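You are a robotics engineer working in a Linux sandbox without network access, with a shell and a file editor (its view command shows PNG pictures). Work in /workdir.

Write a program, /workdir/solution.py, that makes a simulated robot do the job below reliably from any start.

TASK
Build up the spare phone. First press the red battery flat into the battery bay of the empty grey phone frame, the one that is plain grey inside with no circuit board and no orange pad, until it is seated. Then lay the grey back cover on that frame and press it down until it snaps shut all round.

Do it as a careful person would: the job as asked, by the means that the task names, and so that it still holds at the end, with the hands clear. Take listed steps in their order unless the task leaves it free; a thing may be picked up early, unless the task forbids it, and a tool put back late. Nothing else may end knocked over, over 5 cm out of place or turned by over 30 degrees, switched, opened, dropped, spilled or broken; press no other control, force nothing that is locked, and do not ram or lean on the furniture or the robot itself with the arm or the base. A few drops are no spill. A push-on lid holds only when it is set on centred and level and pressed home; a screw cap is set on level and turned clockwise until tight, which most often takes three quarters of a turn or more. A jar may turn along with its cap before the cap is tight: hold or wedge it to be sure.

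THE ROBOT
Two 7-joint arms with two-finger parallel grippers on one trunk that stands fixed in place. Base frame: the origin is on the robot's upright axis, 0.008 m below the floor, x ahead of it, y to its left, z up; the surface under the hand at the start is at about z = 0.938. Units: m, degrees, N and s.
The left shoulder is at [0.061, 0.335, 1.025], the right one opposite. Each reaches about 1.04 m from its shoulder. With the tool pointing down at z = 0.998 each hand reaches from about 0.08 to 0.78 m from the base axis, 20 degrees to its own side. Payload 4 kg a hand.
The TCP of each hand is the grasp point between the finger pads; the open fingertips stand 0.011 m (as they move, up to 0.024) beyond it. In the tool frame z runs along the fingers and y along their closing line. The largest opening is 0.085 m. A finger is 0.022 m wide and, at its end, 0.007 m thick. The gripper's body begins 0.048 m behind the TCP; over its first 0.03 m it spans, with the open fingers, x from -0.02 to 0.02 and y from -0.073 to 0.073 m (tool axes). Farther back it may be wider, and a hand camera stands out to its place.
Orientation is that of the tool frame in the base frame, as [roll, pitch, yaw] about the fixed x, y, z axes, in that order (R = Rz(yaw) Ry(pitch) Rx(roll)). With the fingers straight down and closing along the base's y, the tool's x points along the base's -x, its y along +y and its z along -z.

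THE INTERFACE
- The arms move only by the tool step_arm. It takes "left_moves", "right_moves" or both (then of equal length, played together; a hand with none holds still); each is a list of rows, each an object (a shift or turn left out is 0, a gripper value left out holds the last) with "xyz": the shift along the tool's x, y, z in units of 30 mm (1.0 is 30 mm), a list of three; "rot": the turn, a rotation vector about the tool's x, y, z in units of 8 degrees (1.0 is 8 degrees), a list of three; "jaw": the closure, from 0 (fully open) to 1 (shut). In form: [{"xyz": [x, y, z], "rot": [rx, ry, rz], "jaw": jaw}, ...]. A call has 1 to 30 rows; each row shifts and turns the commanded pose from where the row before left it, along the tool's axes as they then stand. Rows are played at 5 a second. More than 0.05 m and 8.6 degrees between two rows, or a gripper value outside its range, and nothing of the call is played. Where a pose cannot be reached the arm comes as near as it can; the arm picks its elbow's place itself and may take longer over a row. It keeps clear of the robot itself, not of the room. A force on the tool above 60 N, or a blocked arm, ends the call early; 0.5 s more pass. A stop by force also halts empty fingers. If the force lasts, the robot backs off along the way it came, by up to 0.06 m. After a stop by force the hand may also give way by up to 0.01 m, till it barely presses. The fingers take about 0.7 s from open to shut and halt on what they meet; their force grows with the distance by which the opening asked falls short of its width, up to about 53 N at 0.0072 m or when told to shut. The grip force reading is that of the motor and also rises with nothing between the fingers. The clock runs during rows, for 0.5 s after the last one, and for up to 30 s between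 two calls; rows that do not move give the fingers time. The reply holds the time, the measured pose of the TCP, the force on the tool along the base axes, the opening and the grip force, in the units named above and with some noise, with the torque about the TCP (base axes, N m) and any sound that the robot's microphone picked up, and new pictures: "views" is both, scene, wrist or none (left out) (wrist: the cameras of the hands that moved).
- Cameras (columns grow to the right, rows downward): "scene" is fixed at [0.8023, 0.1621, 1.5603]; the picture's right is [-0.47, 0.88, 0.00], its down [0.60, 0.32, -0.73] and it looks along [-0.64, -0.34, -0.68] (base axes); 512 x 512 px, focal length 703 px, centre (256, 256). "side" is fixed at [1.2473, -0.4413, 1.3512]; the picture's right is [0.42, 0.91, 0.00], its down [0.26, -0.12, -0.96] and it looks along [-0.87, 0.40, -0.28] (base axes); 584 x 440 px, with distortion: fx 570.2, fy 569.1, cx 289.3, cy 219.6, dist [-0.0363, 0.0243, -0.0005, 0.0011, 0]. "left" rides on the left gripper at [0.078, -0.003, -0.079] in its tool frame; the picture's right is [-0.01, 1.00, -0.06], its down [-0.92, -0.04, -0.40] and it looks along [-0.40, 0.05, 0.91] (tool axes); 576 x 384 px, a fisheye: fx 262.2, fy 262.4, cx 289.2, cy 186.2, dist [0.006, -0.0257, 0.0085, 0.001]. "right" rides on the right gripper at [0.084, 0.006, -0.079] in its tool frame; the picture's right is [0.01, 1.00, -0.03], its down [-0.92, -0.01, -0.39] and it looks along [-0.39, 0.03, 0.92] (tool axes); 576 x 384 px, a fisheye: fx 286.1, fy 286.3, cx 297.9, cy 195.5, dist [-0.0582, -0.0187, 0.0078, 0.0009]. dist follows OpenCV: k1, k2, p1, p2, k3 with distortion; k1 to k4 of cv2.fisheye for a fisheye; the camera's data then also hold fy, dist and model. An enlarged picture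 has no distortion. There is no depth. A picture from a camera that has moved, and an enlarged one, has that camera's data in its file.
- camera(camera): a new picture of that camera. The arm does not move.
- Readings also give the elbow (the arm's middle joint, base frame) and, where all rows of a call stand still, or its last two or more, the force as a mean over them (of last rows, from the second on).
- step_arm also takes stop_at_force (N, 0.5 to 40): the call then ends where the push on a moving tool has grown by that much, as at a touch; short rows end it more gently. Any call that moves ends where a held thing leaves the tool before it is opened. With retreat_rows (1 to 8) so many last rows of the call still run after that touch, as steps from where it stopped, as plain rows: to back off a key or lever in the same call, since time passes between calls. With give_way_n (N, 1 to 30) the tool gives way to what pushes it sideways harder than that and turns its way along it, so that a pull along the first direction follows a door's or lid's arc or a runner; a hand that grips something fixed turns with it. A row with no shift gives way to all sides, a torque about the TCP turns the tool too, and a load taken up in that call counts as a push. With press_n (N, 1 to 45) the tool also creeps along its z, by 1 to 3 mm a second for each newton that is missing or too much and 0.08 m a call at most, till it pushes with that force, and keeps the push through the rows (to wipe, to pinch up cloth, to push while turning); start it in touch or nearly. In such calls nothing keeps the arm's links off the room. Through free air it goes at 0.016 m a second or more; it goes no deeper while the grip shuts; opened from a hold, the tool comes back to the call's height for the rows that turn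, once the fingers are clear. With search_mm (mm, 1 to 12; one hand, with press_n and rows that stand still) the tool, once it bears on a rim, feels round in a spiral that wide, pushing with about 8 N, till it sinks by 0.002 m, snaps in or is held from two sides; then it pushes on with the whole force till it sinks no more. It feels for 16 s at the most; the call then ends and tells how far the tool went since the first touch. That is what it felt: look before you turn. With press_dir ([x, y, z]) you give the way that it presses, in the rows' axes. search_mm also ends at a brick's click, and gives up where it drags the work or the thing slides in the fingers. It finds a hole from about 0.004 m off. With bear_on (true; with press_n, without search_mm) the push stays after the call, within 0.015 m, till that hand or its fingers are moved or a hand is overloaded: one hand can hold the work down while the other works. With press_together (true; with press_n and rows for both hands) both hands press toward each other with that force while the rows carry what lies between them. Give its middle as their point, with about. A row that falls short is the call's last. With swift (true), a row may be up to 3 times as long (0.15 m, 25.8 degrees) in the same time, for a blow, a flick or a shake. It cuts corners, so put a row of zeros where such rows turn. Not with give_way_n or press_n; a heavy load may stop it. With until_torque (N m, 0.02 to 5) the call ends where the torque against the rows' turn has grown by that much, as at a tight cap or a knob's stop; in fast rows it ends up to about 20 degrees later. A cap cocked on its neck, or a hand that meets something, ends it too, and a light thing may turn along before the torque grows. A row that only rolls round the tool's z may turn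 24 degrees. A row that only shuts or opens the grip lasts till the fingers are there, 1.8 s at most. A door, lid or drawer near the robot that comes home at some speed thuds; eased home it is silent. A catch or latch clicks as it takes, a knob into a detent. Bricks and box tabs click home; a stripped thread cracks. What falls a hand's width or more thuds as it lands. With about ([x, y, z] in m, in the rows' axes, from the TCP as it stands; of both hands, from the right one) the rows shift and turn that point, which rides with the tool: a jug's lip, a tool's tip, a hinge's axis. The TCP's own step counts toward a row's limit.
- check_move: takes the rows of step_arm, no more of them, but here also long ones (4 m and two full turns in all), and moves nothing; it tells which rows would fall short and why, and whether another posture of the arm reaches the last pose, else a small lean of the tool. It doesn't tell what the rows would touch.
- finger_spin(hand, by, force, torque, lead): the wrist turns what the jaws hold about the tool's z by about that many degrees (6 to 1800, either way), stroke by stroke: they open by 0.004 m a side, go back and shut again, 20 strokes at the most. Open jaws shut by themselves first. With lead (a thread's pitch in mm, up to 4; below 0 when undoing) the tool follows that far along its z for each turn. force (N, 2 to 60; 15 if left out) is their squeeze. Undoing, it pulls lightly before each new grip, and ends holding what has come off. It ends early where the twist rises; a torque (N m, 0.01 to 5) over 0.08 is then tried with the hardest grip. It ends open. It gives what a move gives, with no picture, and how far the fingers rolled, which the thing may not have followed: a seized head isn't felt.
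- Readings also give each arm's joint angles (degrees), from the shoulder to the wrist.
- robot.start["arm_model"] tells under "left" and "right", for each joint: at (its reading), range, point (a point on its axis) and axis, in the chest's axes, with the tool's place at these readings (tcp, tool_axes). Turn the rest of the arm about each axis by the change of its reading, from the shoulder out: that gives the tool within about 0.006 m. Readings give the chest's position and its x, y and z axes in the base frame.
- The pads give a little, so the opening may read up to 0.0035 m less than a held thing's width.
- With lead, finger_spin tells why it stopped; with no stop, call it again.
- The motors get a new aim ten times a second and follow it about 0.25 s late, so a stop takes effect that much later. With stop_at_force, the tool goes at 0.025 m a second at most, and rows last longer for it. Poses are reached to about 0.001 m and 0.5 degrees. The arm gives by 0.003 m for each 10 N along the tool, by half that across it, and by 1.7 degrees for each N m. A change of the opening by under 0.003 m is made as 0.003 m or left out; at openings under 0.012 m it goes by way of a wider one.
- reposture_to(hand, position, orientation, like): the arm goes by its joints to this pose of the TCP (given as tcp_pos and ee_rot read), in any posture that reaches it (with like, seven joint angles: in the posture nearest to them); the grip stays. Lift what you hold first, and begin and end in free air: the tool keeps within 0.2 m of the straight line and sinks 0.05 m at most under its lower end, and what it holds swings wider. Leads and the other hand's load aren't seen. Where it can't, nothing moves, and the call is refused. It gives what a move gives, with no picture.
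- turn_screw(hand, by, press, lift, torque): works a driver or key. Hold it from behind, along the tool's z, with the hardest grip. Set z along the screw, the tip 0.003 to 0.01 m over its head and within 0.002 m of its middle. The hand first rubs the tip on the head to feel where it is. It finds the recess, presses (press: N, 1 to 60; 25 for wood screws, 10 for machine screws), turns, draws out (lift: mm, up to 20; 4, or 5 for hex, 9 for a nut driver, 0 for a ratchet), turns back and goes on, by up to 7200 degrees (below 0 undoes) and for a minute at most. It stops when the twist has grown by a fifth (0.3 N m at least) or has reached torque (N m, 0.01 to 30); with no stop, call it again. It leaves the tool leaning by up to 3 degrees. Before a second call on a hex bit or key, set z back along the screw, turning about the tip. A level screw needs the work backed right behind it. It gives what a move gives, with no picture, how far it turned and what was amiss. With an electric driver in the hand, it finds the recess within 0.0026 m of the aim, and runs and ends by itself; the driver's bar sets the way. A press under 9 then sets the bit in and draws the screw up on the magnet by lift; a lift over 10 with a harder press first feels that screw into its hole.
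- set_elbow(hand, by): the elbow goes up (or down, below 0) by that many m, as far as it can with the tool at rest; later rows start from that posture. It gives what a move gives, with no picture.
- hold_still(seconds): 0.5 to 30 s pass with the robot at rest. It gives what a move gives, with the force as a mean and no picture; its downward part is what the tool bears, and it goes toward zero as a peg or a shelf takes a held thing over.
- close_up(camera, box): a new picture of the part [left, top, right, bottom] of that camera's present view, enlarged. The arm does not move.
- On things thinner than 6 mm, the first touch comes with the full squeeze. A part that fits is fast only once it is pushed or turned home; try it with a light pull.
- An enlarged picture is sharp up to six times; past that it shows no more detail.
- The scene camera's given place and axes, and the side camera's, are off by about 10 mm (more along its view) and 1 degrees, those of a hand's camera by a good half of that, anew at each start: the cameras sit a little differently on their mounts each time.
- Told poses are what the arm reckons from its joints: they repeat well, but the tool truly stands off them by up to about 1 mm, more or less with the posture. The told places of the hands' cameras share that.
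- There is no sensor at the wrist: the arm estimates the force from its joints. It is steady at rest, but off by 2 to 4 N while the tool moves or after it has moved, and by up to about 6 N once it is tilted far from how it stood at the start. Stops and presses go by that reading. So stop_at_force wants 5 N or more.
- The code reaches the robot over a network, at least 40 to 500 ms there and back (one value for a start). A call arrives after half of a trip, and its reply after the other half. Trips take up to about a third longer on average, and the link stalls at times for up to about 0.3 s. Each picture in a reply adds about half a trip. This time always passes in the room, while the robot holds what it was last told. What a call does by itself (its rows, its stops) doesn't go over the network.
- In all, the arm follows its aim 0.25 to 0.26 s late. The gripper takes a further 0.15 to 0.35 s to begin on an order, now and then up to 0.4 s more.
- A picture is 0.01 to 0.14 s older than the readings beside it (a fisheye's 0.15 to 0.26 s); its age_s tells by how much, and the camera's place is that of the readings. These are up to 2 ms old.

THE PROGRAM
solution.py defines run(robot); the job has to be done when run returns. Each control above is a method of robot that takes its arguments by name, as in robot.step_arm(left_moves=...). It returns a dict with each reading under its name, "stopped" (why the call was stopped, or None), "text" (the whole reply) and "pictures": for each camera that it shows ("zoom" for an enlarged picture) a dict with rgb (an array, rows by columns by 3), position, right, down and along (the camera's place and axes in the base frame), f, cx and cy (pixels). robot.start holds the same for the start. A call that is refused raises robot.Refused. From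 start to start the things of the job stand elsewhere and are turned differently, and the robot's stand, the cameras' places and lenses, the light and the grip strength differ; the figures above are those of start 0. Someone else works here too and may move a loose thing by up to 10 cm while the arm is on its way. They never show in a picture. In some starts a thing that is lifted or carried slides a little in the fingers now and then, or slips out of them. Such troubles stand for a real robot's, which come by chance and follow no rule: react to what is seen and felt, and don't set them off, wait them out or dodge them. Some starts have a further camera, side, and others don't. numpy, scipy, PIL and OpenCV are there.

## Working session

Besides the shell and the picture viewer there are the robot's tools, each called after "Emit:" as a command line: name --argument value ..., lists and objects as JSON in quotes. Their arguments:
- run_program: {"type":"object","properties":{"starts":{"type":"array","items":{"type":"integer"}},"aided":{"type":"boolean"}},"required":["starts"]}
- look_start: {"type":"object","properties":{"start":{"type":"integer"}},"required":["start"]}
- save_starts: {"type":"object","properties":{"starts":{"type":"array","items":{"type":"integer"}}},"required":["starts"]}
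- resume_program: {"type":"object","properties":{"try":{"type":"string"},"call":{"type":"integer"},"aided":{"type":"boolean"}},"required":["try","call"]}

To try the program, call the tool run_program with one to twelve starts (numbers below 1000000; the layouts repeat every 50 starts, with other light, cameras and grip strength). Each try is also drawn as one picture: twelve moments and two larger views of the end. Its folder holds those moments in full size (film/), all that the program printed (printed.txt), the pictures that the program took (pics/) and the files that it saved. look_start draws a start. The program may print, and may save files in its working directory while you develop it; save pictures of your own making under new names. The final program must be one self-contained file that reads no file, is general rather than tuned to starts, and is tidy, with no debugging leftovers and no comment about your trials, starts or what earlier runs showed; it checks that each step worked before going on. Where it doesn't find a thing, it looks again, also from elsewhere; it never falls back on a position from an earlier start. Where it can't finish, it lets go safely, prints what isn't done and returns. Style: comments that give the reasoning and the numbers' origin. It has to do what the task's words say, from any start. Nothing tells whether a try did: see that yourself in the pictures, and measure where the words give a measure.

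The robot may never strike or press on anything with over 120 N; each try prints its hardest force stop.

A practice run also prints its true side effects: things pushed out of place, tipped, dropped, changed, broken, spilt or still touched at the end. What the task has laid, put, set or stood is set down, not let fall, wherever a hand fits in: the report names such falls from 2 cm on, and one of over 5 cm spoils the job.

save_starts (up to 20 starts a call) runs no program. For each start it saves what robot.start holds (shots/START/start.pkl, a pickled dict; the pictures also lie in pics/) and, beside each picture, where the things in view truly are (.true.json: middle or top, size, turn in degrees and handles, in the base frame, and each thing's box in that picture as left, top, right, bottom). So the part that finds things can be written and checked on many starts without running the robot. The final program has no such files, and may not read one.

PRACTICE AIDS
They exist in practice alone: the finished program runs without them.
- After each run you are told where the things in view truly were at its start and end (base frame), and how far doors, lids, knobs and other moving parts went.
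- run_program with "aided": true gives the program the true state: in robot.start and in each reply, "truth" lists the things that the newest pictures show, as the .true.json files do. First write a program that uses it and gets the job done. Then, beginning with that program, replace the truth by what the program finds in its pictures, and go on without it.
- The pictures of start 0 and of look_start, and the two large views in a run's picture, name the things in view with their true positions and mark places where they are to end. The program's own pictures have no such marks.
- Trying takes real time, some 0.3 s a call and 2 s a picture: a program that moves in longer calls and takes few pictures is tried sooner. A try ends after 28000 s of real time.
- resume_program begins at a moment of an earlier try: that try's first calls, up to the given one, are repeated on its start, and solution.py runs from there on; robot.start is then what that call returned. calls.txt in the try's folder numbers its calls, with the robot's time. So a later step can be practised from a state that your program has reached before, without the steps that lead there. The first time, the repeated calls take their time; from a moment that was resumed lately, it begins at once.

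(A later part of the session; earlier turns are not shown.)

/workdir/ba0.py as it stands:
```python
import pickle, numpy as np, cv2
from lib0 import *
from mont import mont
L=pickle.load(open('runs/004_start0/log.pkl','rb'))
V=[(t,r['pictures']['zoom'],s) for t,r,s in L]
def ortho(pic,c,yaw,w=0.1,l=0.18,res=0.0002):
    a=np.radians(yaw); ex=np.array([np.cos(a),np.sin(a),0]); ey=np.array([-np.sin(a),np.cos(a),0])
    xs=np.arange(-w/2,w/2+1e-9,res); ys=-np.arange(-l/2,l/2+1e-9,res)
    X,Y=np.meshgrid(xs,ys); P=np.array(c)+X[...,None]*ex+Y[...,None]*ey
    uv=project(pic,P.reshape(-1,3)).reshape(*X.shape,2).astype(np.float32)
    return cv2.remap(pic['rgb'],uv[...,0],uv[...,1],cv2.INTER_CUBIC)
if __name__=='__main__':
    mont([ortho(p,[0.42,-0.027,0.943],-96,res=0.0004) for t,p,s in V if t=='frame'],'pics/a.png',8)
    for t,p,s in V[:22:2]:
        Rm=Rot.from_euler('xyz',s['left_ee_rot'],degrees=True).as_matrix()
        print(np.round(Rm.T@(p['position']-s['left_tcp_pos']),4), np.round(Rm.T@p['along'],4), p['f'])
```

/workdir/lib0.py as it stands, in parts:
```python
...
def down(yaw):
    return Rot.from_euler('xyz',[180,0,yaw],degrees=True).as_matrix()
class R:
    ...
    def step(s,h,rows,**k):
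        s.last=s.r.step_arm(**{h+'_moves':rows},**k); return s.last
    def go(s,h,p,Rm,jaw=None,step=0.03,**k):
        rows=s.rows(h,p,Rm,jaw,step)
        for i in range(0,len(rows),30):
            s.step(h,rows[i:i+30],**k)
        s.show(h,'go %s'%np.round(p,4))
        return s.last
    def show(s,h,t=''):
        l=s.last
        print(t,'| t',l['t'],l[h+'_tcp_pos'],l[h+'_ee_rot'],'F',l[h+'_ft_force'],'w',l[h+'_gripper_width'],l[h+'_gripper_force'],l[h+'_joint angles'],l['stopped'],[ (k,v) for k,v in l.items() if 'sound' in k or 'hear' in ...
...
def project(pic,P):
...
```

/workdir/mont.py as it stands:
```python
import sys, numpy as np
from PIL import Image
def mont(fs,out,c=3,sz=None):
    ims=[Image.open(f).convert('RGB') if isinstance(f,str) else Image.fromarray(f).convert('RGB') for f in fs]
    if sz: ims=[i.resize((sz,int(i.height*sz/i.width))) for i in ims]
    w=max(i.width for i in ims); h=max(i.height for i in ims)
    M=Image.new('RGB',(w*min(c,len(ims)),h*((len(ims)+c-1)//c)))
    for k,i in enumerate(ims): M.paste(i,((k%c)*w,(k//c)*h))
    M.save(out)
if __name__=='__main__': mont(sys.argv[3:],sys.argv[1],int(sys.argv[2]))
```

View /workdir/pics/a.png

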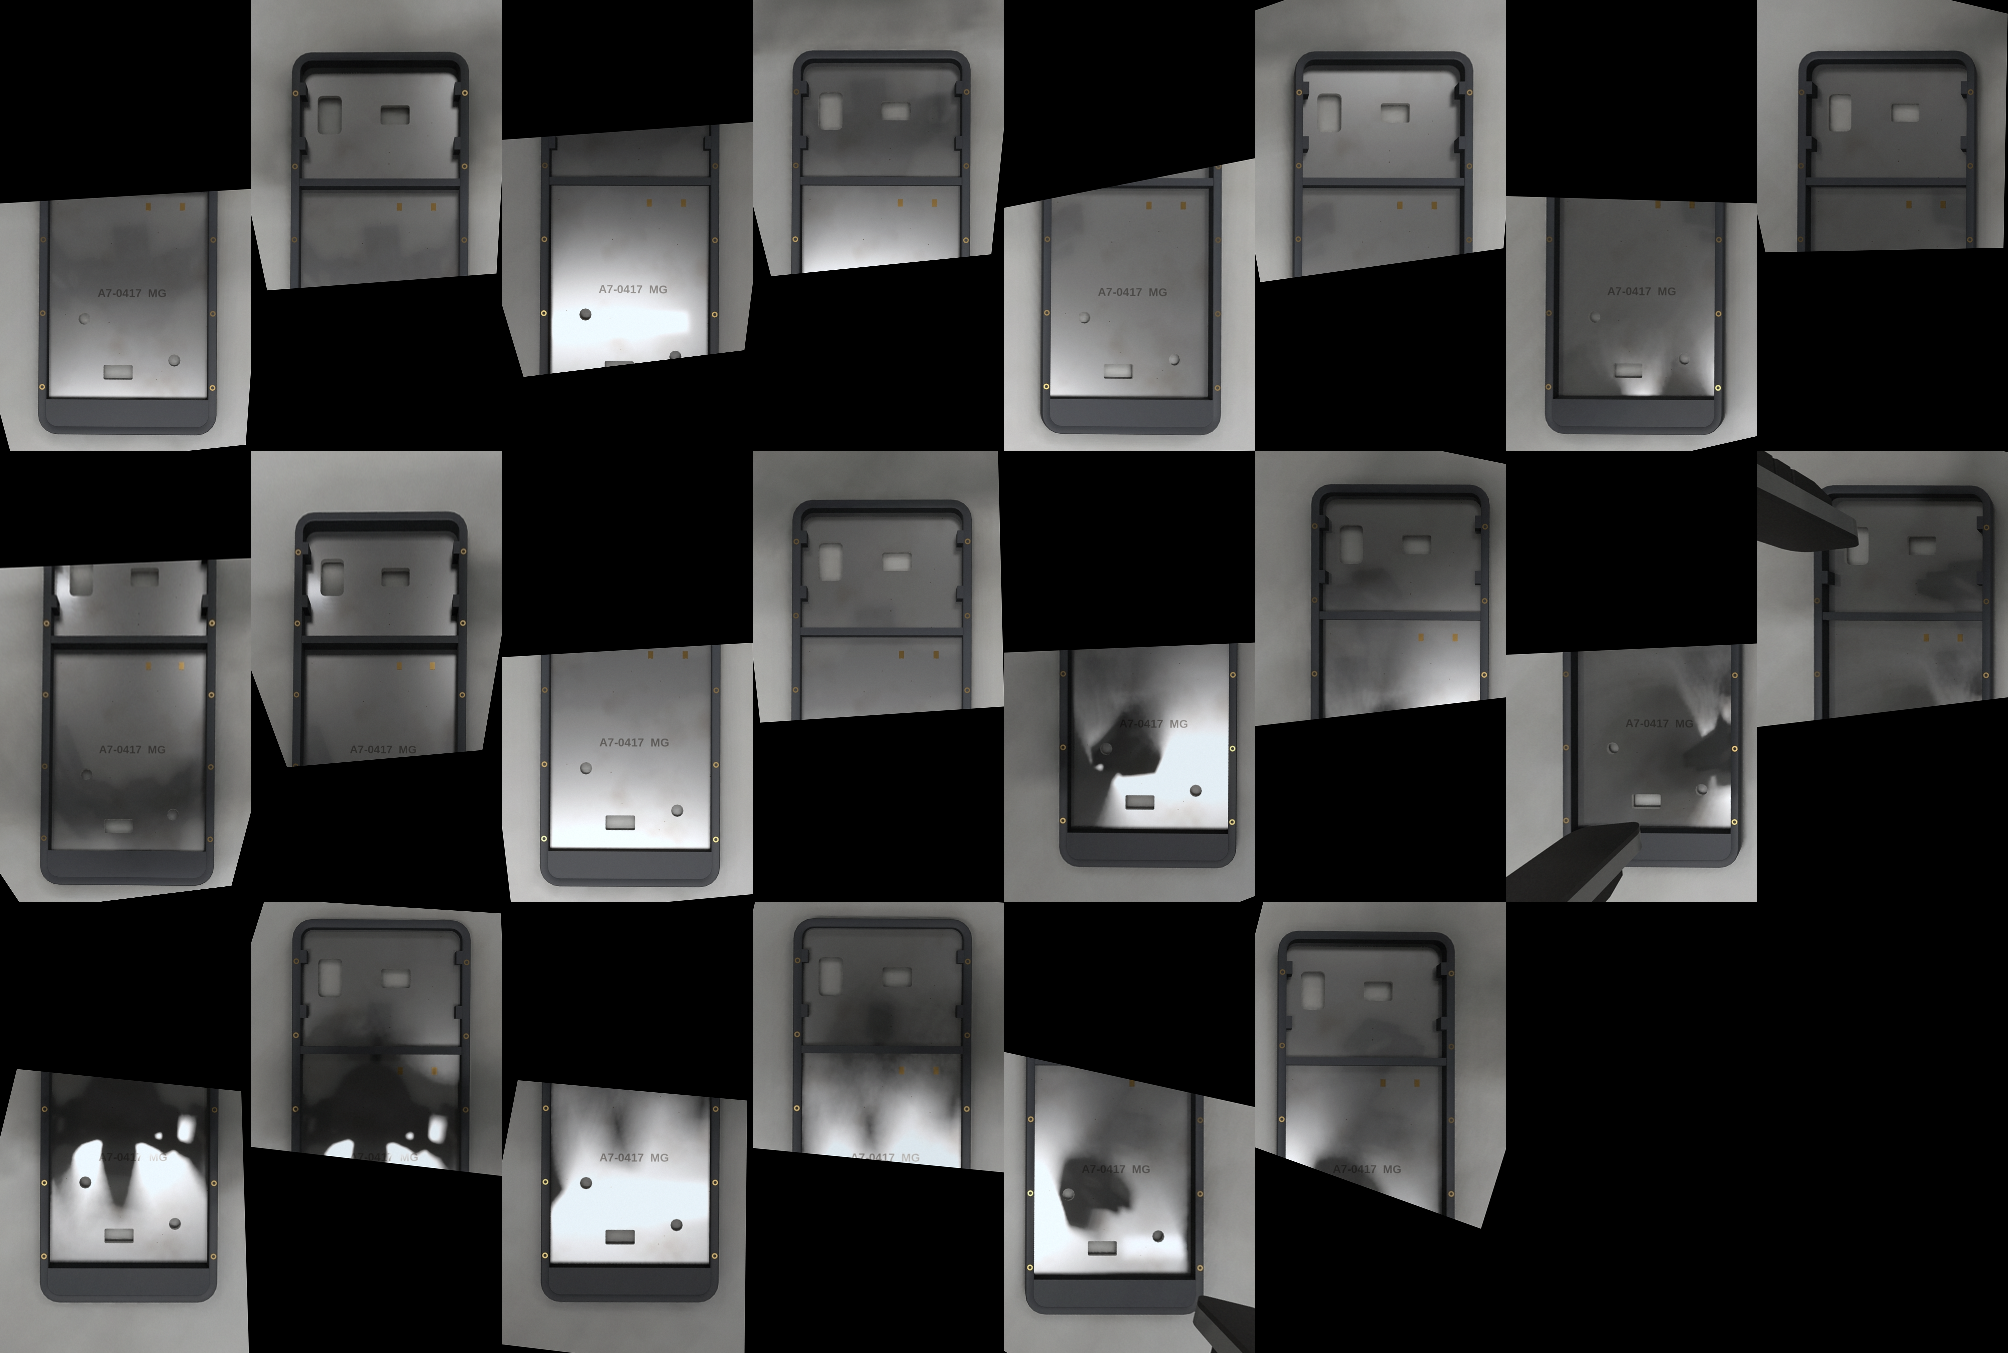

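```bash
cd /workdir; cat > ba1.py <<'E'
from ba0 import *
from scipy.optimize import least_squares
from scipy import ndimage as ndi
res=0.0001
RING=np.array([[sx*0.0342,y] for sx in(-1,1) for y in 0.0604-0.0296*np.arange(5)])
k=np.hypot(*np.mgrid[-18:19,-18:19])*0.1
ker=np.exp(-((k-0.85)/0.25)**2); ker-=ker[k<1.8].mean(); ker[k>=1.8]=0; ker/=np.abs(ker).sum()/2
def rings(pic,c,yaw):
    o=ortho(pic,c,yaw,res=res).astype(np.float32)
    g=(o[...,0]-o[...,2])/(o.sum(2)/3+20)
    s=cv2.filter2D(g,-1,ker)
    pk=(s==ndi.maximum_filter(s,31))&(s>0.12)
    out=[]
    for i,j in zip(*np.nonzero(pk)):
        di=0.5*(s[i-1,j]-s[i+1,j])/(s[i-1,j]-2*s[i,j]+s[i+1,j]); dj=0.5*(s[i,j-1]-s[i,j+1])/(s[i,j-1]-2*s[i,j]+s[i,j+1])
        if o[i-20:i+21,j-20:j+21].sum(2).min()==0: continue
        out.append([(j+dj)*res-0.05,0.09-(i+di)*res,s[i,j]])
    return np.array(out)
c=np.array([0.42,-0.027,0.943]); a=np.radians(-96); E=np.array([[np.cos(a),np.sin(a),0],[-np.sin(a),np.cos(a),0]])
obs=[]
FV=[p for t,p,s in V if t=='frame']
for n,p in enumerate(FV):
    r=rings(p,c,-96)
    ids=[]
    for q in r:
        d=np.linalg.norm(RING-q[:2],axis=1)
        if d.min()<0.009: obs.append((n,d.argmin(),project(p,c+q[:2]@E)[0])); ids.append((int(d.argmin()),round(q[2],2)))
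    print(n,len(r),len(ids),min(i[1] for i in ids))
def corr(p,h,dv=None):
    Q=np.stack([p['right'],p['down'],p['along']],1)
    pos=p['position']+Q@h[:3]; Q=Q@Rot.from_rotvec(h[3:6]).as_matrix()
    return dict(p,position=pos,right=Q[:,0],down=Q[:,1],along=Q[:,2])
def f(x):
    P=x[6:36].reshape(10,3); D=x[36:].reshape(-1,6)
    cs=[corr(p,x[:6]+D[n//2]) for n,p in enumerate(FV)]
    return np.concatenate([(project(cs[n],P[i])[0]-uv)/0.2 for n,i,uv in obs]+[(D/([0.0002]*3+[0.0005]*3)).ravel()])
x0=np.r_[np.zeros(6),(c+RING@E).ravel(),np.zeros(66)]
s=least_squares(f,x0,x_scale=1e-3,loss='soft_l1')
np.set_printoptions(precision=3,suppress=True,linewidth=150)
x=s.x; print('he',x[:3]*1e3,np.degrees(x[3:6])); print('px',np.std(s.fun[:2*len(obs)])*0.2)
P=x[6:36].reshape(10,3); print((P-c)@np.vstack([E,[0,0,1]]).T*1e3)
print(x[36:].reshape(-1,6)*1e3)
print(np.linalg.norm(P[:5]-P[5:],axis=1)*1e3, np.linalg.norm(np.diff(P,axis=0),axis=1)*1e3)
pickle.dump((x,obs),open('ba1.pkl','wb'))
E
python3 ba1.py
```

```text
0 8 6 0.3
1 8 6 0.27
2 8 6 0.29
3 8 6 0.31
4 8 6 0.26
5 8 6 0.29
6 6 6 0.22
7 8 6 0.3
8 10 7 0.18
9 8 2 0.35
10 8 6 0.12
11 8 6 0.35
12 6 6 0.18
13 8 6 0.29
14 6 6 0.26
15 7 5 0.25
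16 6 6 0.28
17 8 6 0.29
18 6 6 0.25
19 8 6 0.27
20 6 6 0.15
21 9 7 0.25
he [-1.516  5.15   2.635] [-0.327  0.382  0.284]
px 0.21326215711557747
[[-32.71   60.069  -0.251]
 [-32.947  30.566  -0.231]
 [-33.164   1.055  -0.165]
 [-33.365 -28.436  -0.099]
 [-33.597 -57.918   0.009]
 [ 35.275  59.541  -0.161]
 [ 35.053  30.033  -0.136]
 [ 34.801   0.52   -0.105]
 [ 34.546 -28.985  -0.025]
 [ 34.303 -58.449   0.042]]
[[ 0.099 -0.066  0.035 -0.302  0.25  -0.021]
 [-0.095 -0.07   0.134  0.077 -0.15   0.286]
 [ 0.033 -0.203  0.003  0.218  0.125  0.248]
 [-0.092 -0.204 -0.126  0.326 -0.352 -0.04 ]
 [-0.044  0.167  0.184  0.017  0.03   0.036]
 [ 0.161  0.11   0.112  0.258  0.027  0.287]
 [-0.005  0.062  0.03   0.019 -0.187 -0.832]
 [ 0.022  0.154 -0.124 -0.038  0.009 -0.144]
 [ 0.161 -0.021 -0.146 -0.152  0.049 -0.179]
 [-0.092 -0.092 -0.302 -0.077 -0.15  -0.388]
 [-0.105  0.136  0.092 -0.365  0.359  0.487]]
[67.987 68.002 67.967 67.914 67.903] [ 29.504  29.512  29.492  29.483 136.162  29.509  29.514  29.506  29.465]
```

```bash
cd /workdir; cat > ba2.py <<'E'
from ba0 import *
from scipy.optimize import least_squares
x,obs=pickle.load(open('ba1.pkl','rb'))
FV=[p for t,p,s in V if t=='frame']
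def corr(p,h):
    Q=np.stack([p['right'],p['down'],p['along']],1)
    pos=p['position']+Q@h[:3]; Q=Q@Rot.from_rotvec(h[3:6]).as_matrix()
    return dict(p,position=pos,right=Q[:,0],down=Q[:,1],along=Q[:,2])
P=x[6:36].reshape(10,3); c=P.mean(0); d=P[0]+P[5]-P[4]-P[9]; yaw=np.degrees(np.arctan2(d[1],d[0]))-90
a=np.radians(yaw); E=np.array([[np.cos(a),np.sin(a),0],[-np.sin(a),np.cos(a),0],[0,0,1]])
RING=np.array([[sx*0.034,y,0] for sx in(-1,1) for y in 0.059-0.0295*np.arange(5)])
W=c+RING@E
C=[]
for n,p in enumerate(FV):
    o=[(m,i,uv) for m,i,uv in obs if m//2==n//2]
    s=least_squares(lambda h:np.concatenate([project(corr(FV[m],h),W[i])[0]-uv for m,i,uv in o]),x[:6],x_scale=1e-3,loss='cauchy',f_scale=0.3)
    C.append(corr(p,s.x))
def prof(p,c,E,A,B,along,n=200):
    # profile from A to B (mm) averaged along vector
    t=np.linspace(0,1,n)[:,None,None]; u=np.linspace(-1,1,41)[None,:,None]
    Q=(np.array(A)*(1-t)+np.array(B)*t+u*np.array(along))/1e3
    uv=project(p,c+Q.reshape(-1,3)@E).reshape(n,41,2).astype(np.float32)
    if uv.min()<0 or uv.max()>575: return None
    return cv2.remap(p['rgb'].astype(np.float32),uv[...,0],uv[...,1],cv2.INTER_CUBIC).mean(1)
if __name__=='__main__':
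    print(c,yaw)
    import matplotlib; matplotlib.use('Agg'); import matplotlib.pyplot as plt
    fig,ax=plt.subplots(5,1,figsize=(18,17))
    for k,(A,B,al,i) in enumerate([([-40,-44,0],[-28,-44,0],[0,8,0],0),([28,-44,0],[40,-44,0],[0,8,0],0),([0,-81,0],[0,-58,0],[10,0,0],1),([0,15,0],[0,31,0],[5,0,0],1),([0,66,0],[0,82,0],[10,0,0],1)]):
        for n,p in enumerate(C):
            g=prof(p,c,E,A,B,al)
            if g is None: continue
            v=(p['position']-c)@E.T-(np.array(A)+B)/2e3
            ax[k].plot(np.linspace(A[i],B[i],200),g.mean(1),label='%d %.2f'%(n,v[i]/v[2]))
        ax[k].legend(ncol=2,fontsize=8); ax[k].set_xticks(np.arange(A[i],B[i]+0.1,0.5)); ax[k].grid(); ax[k].tick_params(labelsize=7)
    plt.tight_layout(); plt.savefig('pics/a.png',dpi=90)
E
python3 ba2.py
```

```text
[ 0.42070936 -0.02789855  0.94288785] -96.45142205130153Traceback (most recent call last):
  File "/workdir/ba2.py", line 27, in <module>
    import matplotlib; matplotlib.use('Agg'); import matplotlib.pyplot as plt
    ^^^^^^^^^^^^^^^^^
ModuleNotFoundError: No module named 'matplotlib'
```

```bash
cd /workdir; python3 - <<'E'
s=open('ba2.py').read()
s=s[:s.index("if __name__")]+'''
from scipy.signal import find_peaks
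def edges(g,A,B,i,thr=0.12):
    t=np.linspace(A[i],B[i],len(g)); g=np.log(g+5); d=np.gradient(g,t)*np.sign(t[1]-t[0])
    pk,_=find_peaks(np.abs(d),height=thr)
    return ' '.join('%.2f(%+.1f)'%(t[j],d[j]) for j in pk)
if __name__=='__main__':
    for k,(A,B,al,i) in enumerate([([-40,-44,0],[-28,-44,0],[0,8,0],0),([28,-44,0],[40,-44,0],[0,8,0],0),([0,-81,0],[0,-58,0],[10,0,0],1),([0,17,0],[0,31,0],[5,0,0],1),([0,66,0],[0,82,0],[10,0,0],1)]):
        out=[]
        for n,p in enumerate(C):
            g=prof(p,c,E,A,B,al,400)
            if g is None: continue
            v=(p['position']-c)@E.T-(np.array(A)+B)/2e3
            out.append((v[i]/v[2],n,edges(g.mean(1),A,B,i,0.25)))
        print(A,B)
        for o in sorted(out): print('  %.2f %d %s'%o)
'''
open('ba2.py','w').write(s)
E
python3 ba2.py
```

```text
[-40, -44, 0] [-28, -44, 0]
  -0.17 4 -37.26(-0.3) -36.51(-1.5) -36.12(-1.4) -35.43(+1.6) -32.75(-0.9) -32.48(+3.9) -32.09(-0.3)
  -0.09 20 -36.72(-0.3) -36.06(-2.4) -35.43(+1.6) -32.81(-0.8) -32.51(+4.6)
  0.15 18 -35.64(-3.8) -35.37(+1.9) -32.27(-2.3) -32.00(+5.5) -31.31(+0.5)
  0.23 16 -35.58(-3.4) -35.31(+1.2) -32.24(-1.9) -31.67(+4.7) -31.01(+0.5)
  0.24 10 -35.61(-3.3) -35.31(+1.4) -32.24(-1.9) -31.94(-0.9) -31.67(+5.0) -31.01(+0.5)
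  0.32 2 -35.88(+0.3) -35.55(-3.9) -35.31(+1.5) -32.66(-0.5) -32.21(-2.8) -31.94(+0.4) -31.61(-1.0) -31.37(+5.5) -30.86(+1.4)
  0.32 0 -35.55(-3.1) -35.28(+0.9) -32.66(-0.3) -32.21(-2.3) -31.88(+0.3) -31.64(-0.7) -31.37(+4.3) -30.59(+0.5)
  0.46 8 -35.40(-2.4) -35.01(+0.4) -32.12(-1.8) -30.83(+1.9)
  0.50 12 -35.43(-2.5) -35.04(+0.5) -32.12(-2.4) -31.10(-0.3) -30.71(+2.3) -29.47(+0.6)
  0.72 6 -35.28(-2.4) -34.89(+0.5) -32.03(-2.3) -30.38(-0.3) -29.95(+2.5) -29.89(+2.5) -28.09(+0.4)
  0.93 14 -35.25(-2.3) -34.77(+0.5) -31.88(-2.8) -31.49(+0.3) -29.68(-0.4) -29.23(+2.8)
[28, -44, 0] [40, -44, 0]
  -0.63 20 28.66(-1.1) 29.26(-0.3) 30.17(-2.2) 30.65(+0.3) 31.49(-0.3) 31.91(+2.6) 34.77(-0.4) 35.22(+2.0)
  -0.62 4 30.26(-3.3) 30.65(+0.6) 31.67(-0.4) 32.03(+2.7) 34.98(-0.4) 35.37(+2.4)
  -0.27 16 30.68(-0.4) 30.86(-0.4) 31.10(+0.4) 31.46(-5.1) 31.58(-6.1) 31.73(+1.7) 31.82(-0.4) 31.97(+0.7) 32.18(+2.7) 32.54(+0.7) 32.72(+0.4) 35.25(-1.1) 35.55(+3.1) 35.91(-0.3)
  -0.21 8 30.35(-0.3) 30.80(-0.3) 30.89(-0.3) 31.16(-0.3) 31.67(-1.2) 32.27(+1.2) 35.31(-0.4) 35.61(+2.7)
  -0.18 0 31.25(-0.4) 31.82(-4.0) 32.24(+1.7) 35.37(-1.7) 35.61(+3.7) 35.97(-0.3)
  -0.17 18 31.22(-0.4) 31.91(-6.5) 32.15(+2.9) 35.31(-1.5) 35.61(+3.1)
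  -0.16 10 31.22(-0.4) 31.91(-4.8) 32.21(+2.2) 35.37(-1.9) 35.61(+3.4)
  -0.01 12 32.39(-5.9) 32.63(+1.5) 35.37(-2.6) 35.64(+3.9) 36.24(+0.3)
  0.26 6 32.09(+0.3) 32.51(-4.6) 32.81(+1.1) 35.40(-1.6) 35.88(-0.3) 36.51(+1.2) 37.02(+1.2) 37.56(+0.5)
  0.34 14 32.15(+0.3) 32.54(-3.6) 32.84(+0.8) 35.43(-1.4) 36.87(+0.8) 37.38(+1.1) 37.92(+0.4)
[0, -81, 0] [0, -58, 0]
  -0.08 8 -78.23(+0.3) -78.00(-5.2) -77.66(+1.8) -74.95(-0.4) -74.72(+1.4) -63.99(-1.0) -63.76(+1.2) -63.53(+1.0)
  0.12 0 -78.18(+0.3) -77.89(-4.7) -77.66(+2.3) -77.37(-0.3) -74.95(-0.4) -74.72(+1.7) -63.88(-3.5) -63.59(+1.4) -63.19(+2.8)
  0.18 4 -78.12(+0.3) -77.83(-4.0) -77.60(+1.5) -74.72(+1.0) -63.88(-3.2) -63.65(+0.3) -63.42(-0.9) -63.13(+2.2) -62.50(+1.3)
  0.22 10 -77.89(-3.5) -77.60(+1.4) -75.06(-0.4) -74.72(+1.3) -63.88(-3.5) -63.59(+0.5) -63.30(-0.8) -62.96(+4.1)
  0.28 6 -77.77(-3.5) -77.54(+1.0) -74.95(-0.5) -74.66(+1.4) -63.88(-3.6) -63.59(+0.5) -62.55(+2.8)
  0.48 18 -77.77(-1.8) -77.43(+0.3) -75.06(-0.4) -74.72(+0.8) -63.88(-3.4) -63.48(+0.5) -62.90(-0.5) -62.55(+3.9)
  0.57 12 -77.54(-2.2) -77.20(+0.4) -74.89(-0.5) -74.54(+0.9) -63.71(-4.1) -63.42(+0.5) -62.50(-0.8) -62.21(+4.6) -61.57(+1.2)
  0.60 20 -77.43(-2.2) -77.02(+0.4) -74.77(-0.3) -74.37(+0.6) -63.59(-3.4) -63.19(+0.3) -61.86(+1.4) -61.63(+1.2) -61.34(+1.6) -61.17(+1.6) -60.71(+0.9)
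  0.70 14 -77.54(-2.3) -77.20(+0.4) -74.89(-0.4) -74.54(+0.6) -63.76(-2.5) -63.36(+0.3) -61.69(+0.8) -60.88(+1.2) -60.02(+0.3) -59.44(+0.5)
  0.76 16 -77.54(-1.8) -77.14(+0.4) -74.95(-0.5) -74.54(+0.4) -63.71(-3.1) -63.36(+0.4) -61.98(-0.6) -61.57(+3.5) -60.77(+0.9)
[0, 17, 0] [0, 31, 0]
  -1.00 9 18.61(-1.7) 20.89(-0.3) 21.32(+2.4) 23.91(-0.3) 24.33(+2.0)
  -1.00 8 18.68(-1.1) 20.54(-0.3) 21.25(+1.4) 24.30(+1.2)
  -0.58 1 17.49(-0.3) 18.72(-0.7) 20.05(-2.4) 20.37(+0.3) 21.21(-0.4) 21.56(+2.5) 24.61(+1.7)
  -0.44 5 19.56(-0.4) 20.54(-2.7) 20.86(+0.3) 21.67(+2.4) 24.72(+1.7)
  -0.34 7 20.09(-0.7) 20.86(-2.7) 21.18(+0.4) 21.74(+2.3) 24.79(+1.5)
  -0.32 11 20.96(-3.1) 21.25(+0.5) 21.77(+2.2) 24.86(+0.9)
  -0.16 3 21.18(+0.3) 21.53(-4.1) 21.84(+2.4) 24.93(-0.9) 25.46(+1.1)
  -0.16 2 21.14(+0.3) 21.56(-3.6) 21.84(+2.2) 24.89(-0.4) 25.42(+0.9)
  -0.14 21 21.56(-2.1) 21.88(+1.5) 24.93(-0.5) 25.42(+0.5) 25.53(+0.4)
  -0.12 13 21.28(+0.3) 21.63(-3.1) 21.91(+1.9) 25.60(+0.8) 25.74(+0.6)
  -0.11 15 21.67(-2.3) 21.95(+0.9) 24.65(-0.3) 24.96(+1.2)
  0.04 19 22.02(-0.7) 25.00(-0.4)
  0.07 17 19.53(-0.3) 22.02(+0.4)
[0, 66, 0] [0, 82, 0]
  -1.49 9 67.60(-1.4) 71.93(+1.8) 72.78(-0.3) 74.78(-0.3) 75.46(+1.7)
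  -0.95 1 66.96(-1.6) 69.33(-1.1) 71.69(-0.4) 72.14(+2.4) 75.06(-0.4) 75.50(+2.3)
  -0.77 5 67.84(-1.2) 69.97(-1.8) 71.81(-0.3) 72.26(+2.5) 72.78(-0.3) 75.10(-0.3) 75.50(+2.2)
  -0.68 7 67.28(-0.4) 68.53(-0.4) 70.29(-2.3) 70.65(+0.3) 71.93(-0.4) 72.30(+2.8) 72.82(-0.3) 75.22(-0.4) 75.58(+2.7)
  -0.62 11 67.60(-0.4) 68.81(-0.7) 70.45(-2.3) 70.77(+0.3) 72.30(+2.4) 75.22(-0.4) 75.58(+2.4)
  -0.59 3 69.13(-0.5) 70.61(-2.4) 71.01(+0.3) 71.93(-0.4) 72.34(+2.7) 72.86(-0.3) 75.26(-0.4) 75.62(+2.4)
  -0.55 15 67.44(-0.3) 69.37(-0.7) 70.77(-2.5) 71.05(+0.3) 72.06(-0.3) 72.38(+2.9) 75.34(-0.4) 75.66(+3.0)
  -0.54 21 68.01(-0.5) 68.09(-0.6) 68.41(-0.6) 69.49(-1.6) 70.77(-1.5) 72.06(-0.3) 72.38(+2.6) 75.30(-0.3) 75.66(+2.7)
  -0.49 13 67.60(-0.3) 67.72(-0.3) 68.01(-0.3) 69.33(-0.3) 69.73(-1.6) 70.93(-2.0) 71.25(+0.3) 72.38(+2.5) 75.34(-0.3) 75.66(+2.8)
  -0.19 19 71.49(-0.6) 71.97(-2.8) 72.54(+1.9) 75.62(-1.0) 75.86(+2.1) 76.83(+0.6)
```

```bash
cd /workdir; cat > ba3.py <<'E'
from ba2 import *
def edges(g,A,B,i,thr):
    t=np.linspace(A[i],B[i],len(g)); d=np.gradient(g,t)*np.sign(t[1]-t[0])
    pk,_=find_peaks(np.abs(d),height=max(thr,0.25*np.abs(d).max()))
    return ' '.join('%.2f(%+.0f)'%(t[j],d[j]) for j in pk)
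def EE(yaw):
    a=np.radians(yaw); return np.array([[np.cos(a),np.sin(a),0],[-np.sin(a),np.cos(a),0],[0,0,1]])
for tag,cc,yw,hw,hl in [('bat',[0.425,0.13,0.9412],87,30.5,41),('cov',[0.446,-0.195,0.9445],-175,38,79)]:
    ps=[corr(p,x[:6]) for t,p,s in V if t==tag]
    mont([ortho(p,cc,yw,w=hw*2e-3+0.016,l=hl*2e-3+0.016,res=0.0003) for p in ps],f'pics/{tag}.png',7 if tag=='bat' else 6)
    for A,B,al,i in [([-hw-6,-25,0],[-hw+5,-25,0],[0,8,0],0),([hw-3,-15,0],[hw+6,-15,0],[0,8,0],0),([0,-hl-5,0],[0,-hl+5,0],[10,0,0],1),([0,hl-8,0],[0,hl+5,0],[5,0,0],1)]:
        out=[]
        for n,p in enumerate(ps):
            g=prof(p,np.array(cc),EE(yw),A,B,al,400)
            if g is None: continue
            v=(p['position']-cc)@EE(yw).T-(np.array(A)+B)/2e3
            out.append((v[i]/v[2],n,edges(g[:,1],A,B,i,10)))
        print(tag,A,B)
        for o in sorted(out): print('  %.2f %d %s'%o)
E
python3 ba3.py
```

```text
bat [-36.5, -25, 0] [-25.5, -25, 0]
  -0.19 2 -31.87(-96) -31.40(-141)
  0.11 6 -31.18(-234)
  0.20 5 -30.93(-159) -30.63(+80) -30.38(-62)
  0.20 3 -31.04(-232) -30.77(+80)
  0.23 4 -31.01(-324)
  0.25 1 -30.96(-194) -30.57(+63)
  0.72 0 -30.46(-171)
bat [27.5, -15, 0] [36.5, -15, 0]
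  -0.74 2 28.99(+222)
  -0.35 5 29.01(-44) 29.37(+132)
  -0.34 3 29.44(+216)
  -0.31 4 29.42(+278)
  -0.29 1 28.81(-35) 29.42(+138)
  -0.21 6 29.39(+240)
  0.18 0 29.55(-48) 30.12(+126) 30.57(+114)
bat [0, -46, 0] [0, -36, 0]
  -0.11 1 -41.14(+47) -40.86(-159) -40.09(+64) -39.71(-62)
  0.26 0 -40.41(-197)
  0.30 4 -40.61(-233)
  0.30 2 -40.39(-180)
  0.59 6 -40.29(-219)
  0.81 3 -40.21(-168)
  1.17 5 -39.68(-188)
bat [0, 33, 0] [0, 46, 0]
  -0.80 1 35.57(+203) 40.14(-236) 40.62(+259)
  -0.43 0 35.67(+209) 40.27(-193) 40.85(+202)
  -0.39 2 35.41(+217) 39.94(-230) 40.56(+215)
  0.12 3 35.70(+365) 40.23(-391) 40.53(+224) 40.75(-219) 41.28(+229) 41.57(+111)
  0.47 5 35.87(+278) 40.40(-281) 40.82(+155) 41.18(-154) 41.37(-74) 42.71(+125) 42.87(+77)
cov [-44, -25, 0] [-33, -25, 0]
  -0.13 8 -38.51(+52) -38.21(-114) -37.49(-51) -34.43(+110) -34.08(-47) -33.77(-31)
  0.28 7 -36.25(-164)
  0.28 6 -36.28(-192)
  0.31 4 -36.12(-205)
  0.35 10 -36.12(-270)
  0.75 0 -35.34(-212)
  1.25 2 -35.10(-155) -34.27(+39)
cov [35, -15, 0] [44, -15, 0]
  -0.76 9 35.74(+233)
  -0.76 8 35.77(+208)
  -0.35 6 35.02(-590) 37.12(+385)
  -0.35 7 37.14(+325)
  -0.32 5 36.38(+48) 37.10(+189)
  -0.32 4 36.47(+87) 37.08(+246)
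  -0.28 10 36.33(+24) 37.12(+36) 37.17(+35) 40.71(+12) 40.77(+12) 40.93(+10)
  -0.28 11 36.35(+26) 37.10(+42) 41.00(+11)
  0.12 0 36.60(-236) 37.89(+70) 38.68(+244)
  0.56 2 36.76(-83) 41.68(+117) 42.26(+35)
cov [0, -84, 0] [0, -74, 0]
  0.59 6 -76.61(-157) -75.05(+45)
  0.59 10 -76.91(-176)
  0.63 0 -76.68(-200)
  0.64 2 -76.73(-58) -76.66(-56)
  0.72 8 -76.26(-299) -74.95(+164)
  1.09 4 -75.93(-234)
cov [0, 71, 0] [0, 84, 0]
  -0.73 3 73.12(+11) 73.18(+11)
  -0.67 11 77.26(+207)
  -0.64 1 77.65(+212)
  -0.55 9 76.34(-43) 77.74(+125) 78.07(+111)
  -0.18 5 78.69(+271)
```

View /workdir/pics/cov.png

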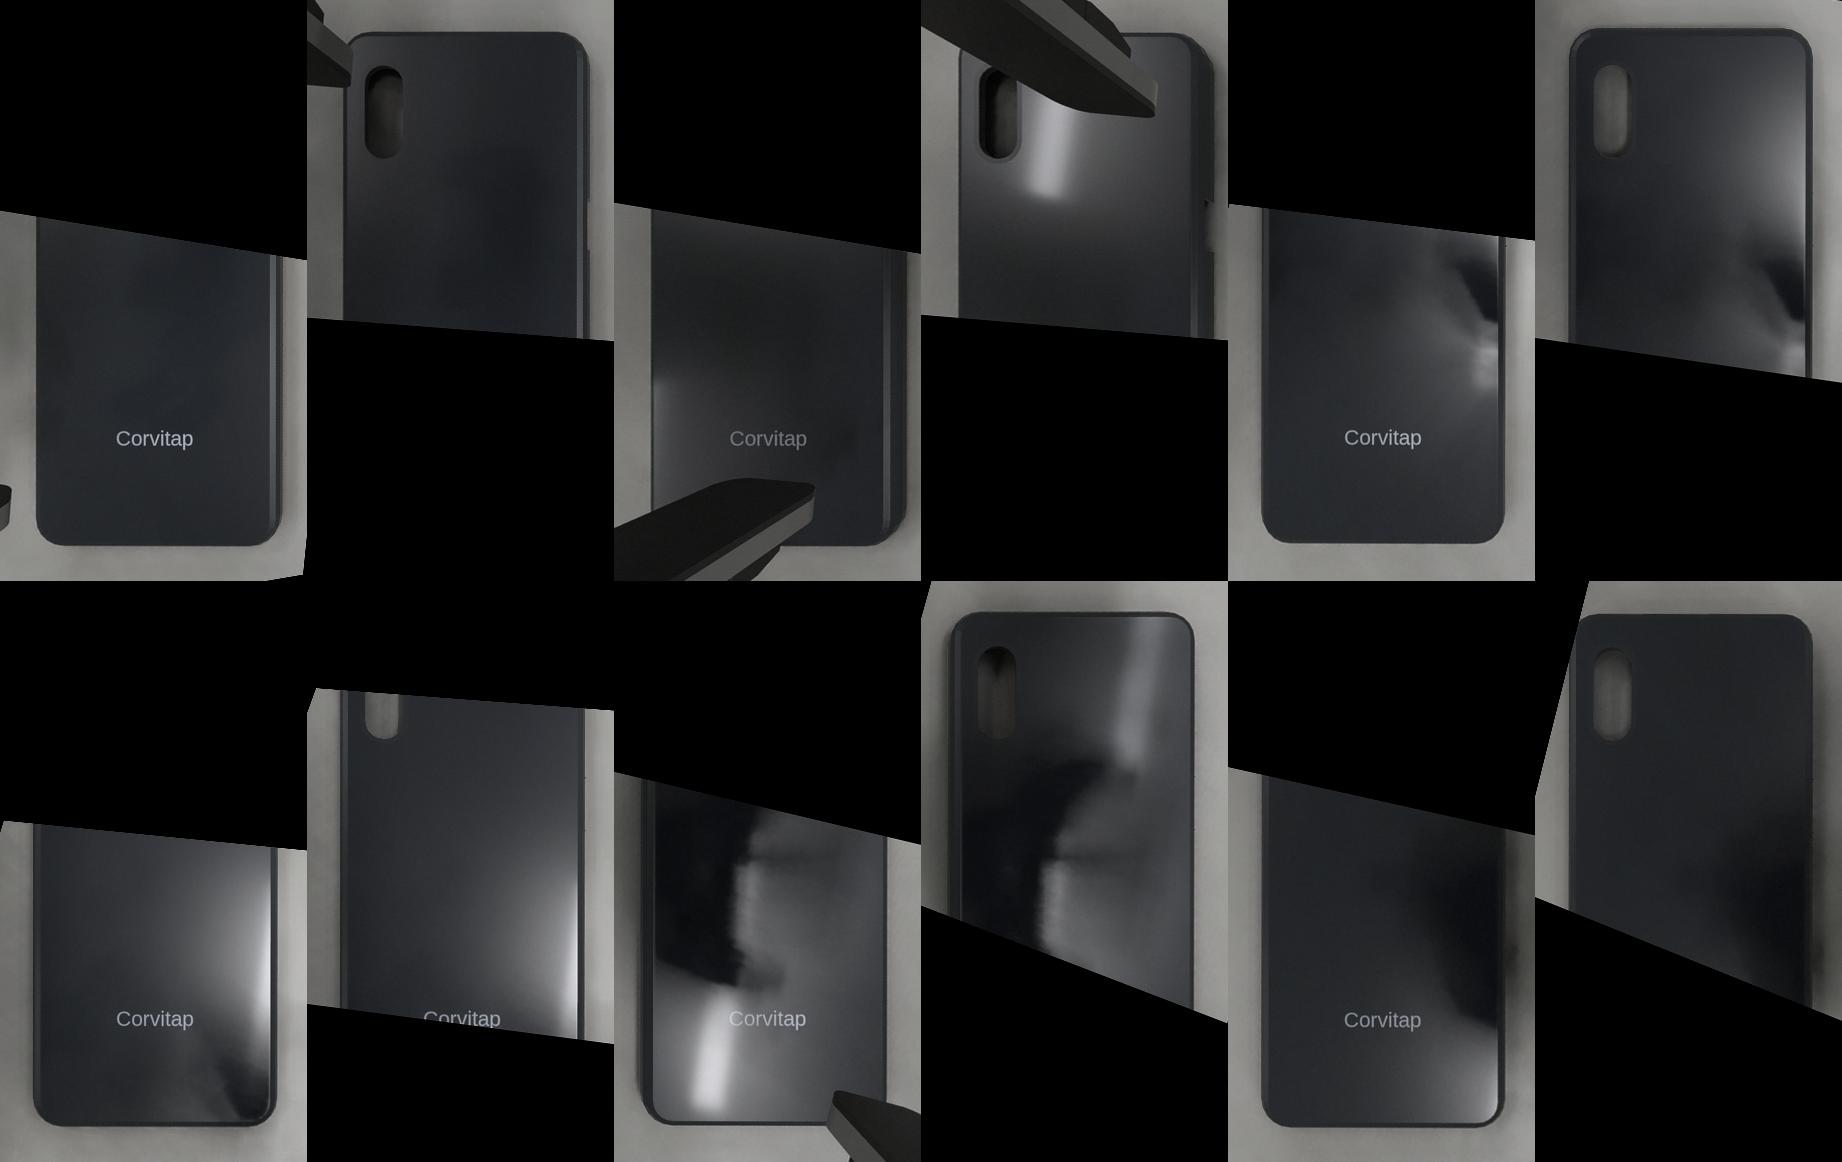

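```bash
cd /workdir; cat >> lib0.py <<'E'
STD=('left_','right_','chest','t:','left joints','right joints')
def extra(rep):
    return [l for l in rep['text'].split('\n') if not l.startswith(STD)]
def _show(s,h,t=''):
    l=s.last
    print(t,'| t',l['t'],l[h+'_tcp_pos'],l[h+'_ee_rot'],'F',l[h+'_ft_force'],'T',l[h+'_torque'],'w',l[h+'_gripper_width'],l[h+'_gripper_force'],l['stopped'],extra(l))
R.show=_show
def tr(r,names=('spare phone frame','red phone battery','grey back cover')):
    rep=r.r.camera(camera='scene')
    for t in rep['truth']:
        if t['name'] in names: print('    ',t['name'],t['centre'],t['yaw'],t['tilt'],t['foot_top_z'])
E
cat lib0.py > solution.py; cat >> solution.py <<'E'
def run(robot):
    r=R(robot); h='left'
    r.go('right',[0.35,-0.48,1.14],down(180))
    def jaw(j,n=4): r.step(h,[{'jaw':j}]*n); r.show(h,'jaw %.3f'%j)
    def touch(d,f=6,s=0.001):
        n=int(d/s); r.step(h,[{'xyz':[0,0,s/0.03]}]*n,stop_at_force=f); r.show(h,'touch')
    def dz(d,n=1): r.step(h,[{'xyz':[0,0,d/0.03/n]}]*n+[{}]*2); r.show(h,'dz %.4f'%d)
    r.go(h,[0.425,0.25,0.98],down(180))
    for j,z in [(0,0.958),(0.06,0.96),(0.11,0.962),(0.2,0.964),(0.28,0.967),(0.6,0.97),(1,0.972)]:
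        r.go(h,[0.425,0.25,z],down(180),jaw=j); jaw(j)
        touch(0.02)
        dz(-0.001);dz(-0.001)
    r.go(h,[0.425,0.25,0.99],down(180),jaw=0.2)
    r.go(h,[0.425,0.1297,0.97],down(177),jaw=0.2)
E
```

```text
(no output)
```

Emit:
run_program --starts '[0]' --aided true

```text
start 0: the program ran to its end; ended at 70 s after 39 calls; force stops 0; side effects: none; picture: runs/005_start0/film.png
truly, at the start (base frame, m): spare phone frame middle [0.42, -0.027, 0.941], turned -96.0 degrees; grey back cover middle [0.446, -0.195, 0.941], turned -175.0 degrees; red phone battery middle [0.425, 0.13, 0.94], turned 87.0 degrees; scrap shield can middle [0.603, 0.082, 0.946], turned 106.0 degrees; scrap shield can middle [0.598, 0.063, 0.946], turned -134.0 degrees; steel scrap dish middle [0.606, 0.071, 0.947], turned 106.0 degrees; battery bracket middle [0.603, -0.119, 0.945], turned to 0.0 degrees (shut 0.0, open 95.0); scrap shield can middle [0.617, 0.069, 0.946], turned -14.0 degrees; black phone under repair middle [0.625, -0.123, 0.941], turned 139.0 degrees; corroded green board middle [0.62, 0.233, 0.939], turned -174.0 degrees; green phone battery middle [0.638, -0.108, 0.942], turned 139.0 degrees; cleaner start button middle [0.705, 0.197, 1.011], slid to -0.0 (shut 0.0, open 0.003); phone power key middle [0.57, -0.377, 0.941], slid to -0.0 (shut 0.0, open 0.001); black back cover middle [0.609, -0.361, 0.942], turned 173.0 degrees; hot plate dial middle [0.706, 0.025, 0.996], turned to 0.0 degrees (shut 0.0, open 90.0); customer phone middle [0.609, -0.361, 0.941], turned 173.0 degrees
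truly, at the end (base frame, m): spare phone frame middle [0.42, -0.027, 0.941], turned -96.0 degrees; red phone battery middle [0.425, 0.13, 0.94], turned 87.0 degrees; scrap shield can middle [0.603, 0.082, 0.946], turned 106.0 degrees; scrap shield can middle [0.598, 0.063, 0.946], turned -134.0 degrees; steel scrap dish middle [0.606, 0.071, 0.947], turned 106.0 degrees; scrap shield can middle [0.617, 0.069, 0.946], turned -14.0 degrees; corroded green board middle [0.62, 0.233, 0.939], turned -174.0 degrees; alcohol dispenser dish middle [0.61, -0.499, 1.023], slid to -0.0 (shut 0.0, open 0.005); cleaner start button middle [0.705, 0.197, 1.011], slid to -0.0 (shut 0.0, open 0.003); hot plate dial middle [0.706, 0.025, 0.996], turned to 0.0 degrees (shut 0.0, open 90.0); battery bracket middle [0.603, -0.119, 0.945], turned to 0.0 degrees (shut 0.0, open 95.0); alcohol dispenser middle [0.61, -0.499, 0.977], turned 94.0 degrees; phone power key middle [0.57, -0.377, 0.941], slid to -0.0 (shut 0.0, open 0.001); green phone battery middle [0.638, -0.108, 0.942], turned 139.0 degrees; black phone under repair middle [0.625, -0.123, 0.941], turned 139.0 degrees; grey back cover middle [0.446, -0.195, 0.941], turned -175.0 degrees
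truly, parts that move: battery bracket turns from 0 (shut) to 95 (open) degrees: 0 at the start, 0 to 0 on the way, 0 at the end; cleaner start button slides from 0 (shut) to 3 (open) mm: -0 at the start, -0 to -0 on the way, -0 at the end; phone power key slides from 0 (shut) to 1 (open) mm: -0 at the start, -0 to -0 on the way, -0 at the end; hot plate dial turns from 0 (shut) to 90 (open) degrees: 0 at the start, 0 to 0 on the way, 0 at the end; alcohol dispenser dish slides from 0 (shut) to 5 (open) mm: -0 at the start, -0 to -0 on the way, -0 at the end
 lies on the row's line, as far along as the tool got"]
dz -0.0010 | t 48.3 [0.425, 0.2501, 0.9572] [-180.0, 0.0, 179.9] F [1.2, -0.6, -0.6] T [0.12, 0.28, -0.08] w 0.0612 0.0 None []
dz -0.0010 | t 49.6 [0.4249, 0.25, 0.9582] [-180.0, 0.0, 179.9] F [0.6, -0.4, 0.1] T [0.09, 0.16, -0.11] w 0.0612 0.0 None []
go [0.425 0.25  0.97 ] | t 51.0 [0.4247, 0.2499, 0.9697] [-180.0, 0.0, 179.9] F [0.5, 0.5, 1.1] T [-0.1, 0.17, -0.1] w 0.0344 0.1 None []
jaw 0.600 | t 52.5 [0.4246, 0.2499, 0.9697] [-180.0, 0.0, 179.9] F [0.4, 0.5, 1.1] T [-0.1, 0.17, -0.09] w 0.0344 0.0 None []
touch | t 55.4 [0.4248, 0.25, 0.9605] [-180.0, 0.0, -180.0] F [1.5, 1.0, 3.2] T [-0.02, 0.24, -0.01] w 0.0344 0.1 stopped in row 11 (left hand): the force on the tool changed by as much as was asked; the commanded pose now lies on the row's line, as far along as the tool got ["stopped in row 11 (left hand): the force on the tool changed by as much as was asked; the commanded pose now lies on the row's line, as far along as the tool got"]
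dz -0.0010 | t 56.6 [0.4249, 0.2499, 0.9616] [-180.0, 0.0, 179.9] F [1.1, 0.1, 1.7] T [0.08, 0.1, 0.0] w 0.0344 0.1 None []
dz -0.0010 | t 58.0 [0.4249, 0.2501, 0.9627] [-180.0, 0.0, 179.9] F [0.3, 0.5, 1.0] T [0.03, 0.03, -0.06] w 0.0344 0.0 None []
go [0.425 0.25  0.972] | t 59.4 [0.4247, 0.25, 0.9724] [-180.0, 0.0, 179.9] F [1.1, -0.6, 1.2] T [0.05, 0.15, -0.19] w 0.0 38.5 None []
jaw 1.000 | t 60.9 [0.4247, 0.25, 0.9723] [-180.0, 0.0, 179.9] F [1.1, -0.6, 1.2] T [0.05, 0.15, -0.19] w 0.0 38.1 None []
touch | t 64.6 [0.4248, 0.2501, 0.9616] [-180.0, -0.1, 179.9] F [0.8, -0.9, 3.0] T [0.18, 0.17, -0.14] w 0.0 38.2 stopped in row 15 (left hand): the force on the tool changed by as much as was asked; the commanded pose now lies on the row's line, as far along as the tool got ["stopped in row 15 (left hand): the force on the tool changed by as much as was asked; the commanded pose now lies on the row's line, as far along as the tool got"]
dz -0.0010 | t 65.8 [0.4252, 0.25, 0.9625] [-180.0, 0.0, -180.0] F [0.2, -1.1, 1.9] T [0.24, 0.04, -0.17] w 0.0 38.3 None []
dz -0.0010 | t 67.1 [0.4251, 0.2502, 0.9635] [-180.0, 0.0, -180.0] F [0.6, -0.6, 1.1] T [0.19, 0.08, -0.2] w 0.0 38.5 None []
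go [0.425 0.25  0.99 ] | t 68.5 [0.425, 0.2501, 0.9905] [-180.0, 0.3, -179.7] F [0.2, -0.4, 0.0] T [0.15, 0.09, -0.07] w 0.0684 0.0 None []
go [0.425  0.1297 0.97  ] | t 70.3 [0.4241, 0.129, 0.9688] [179.7, -0.2, 177.2] F [0.1, 0.1, 0.9] T [0.07, 0.14, -0.09] w 0.0684 0.0 None []
```

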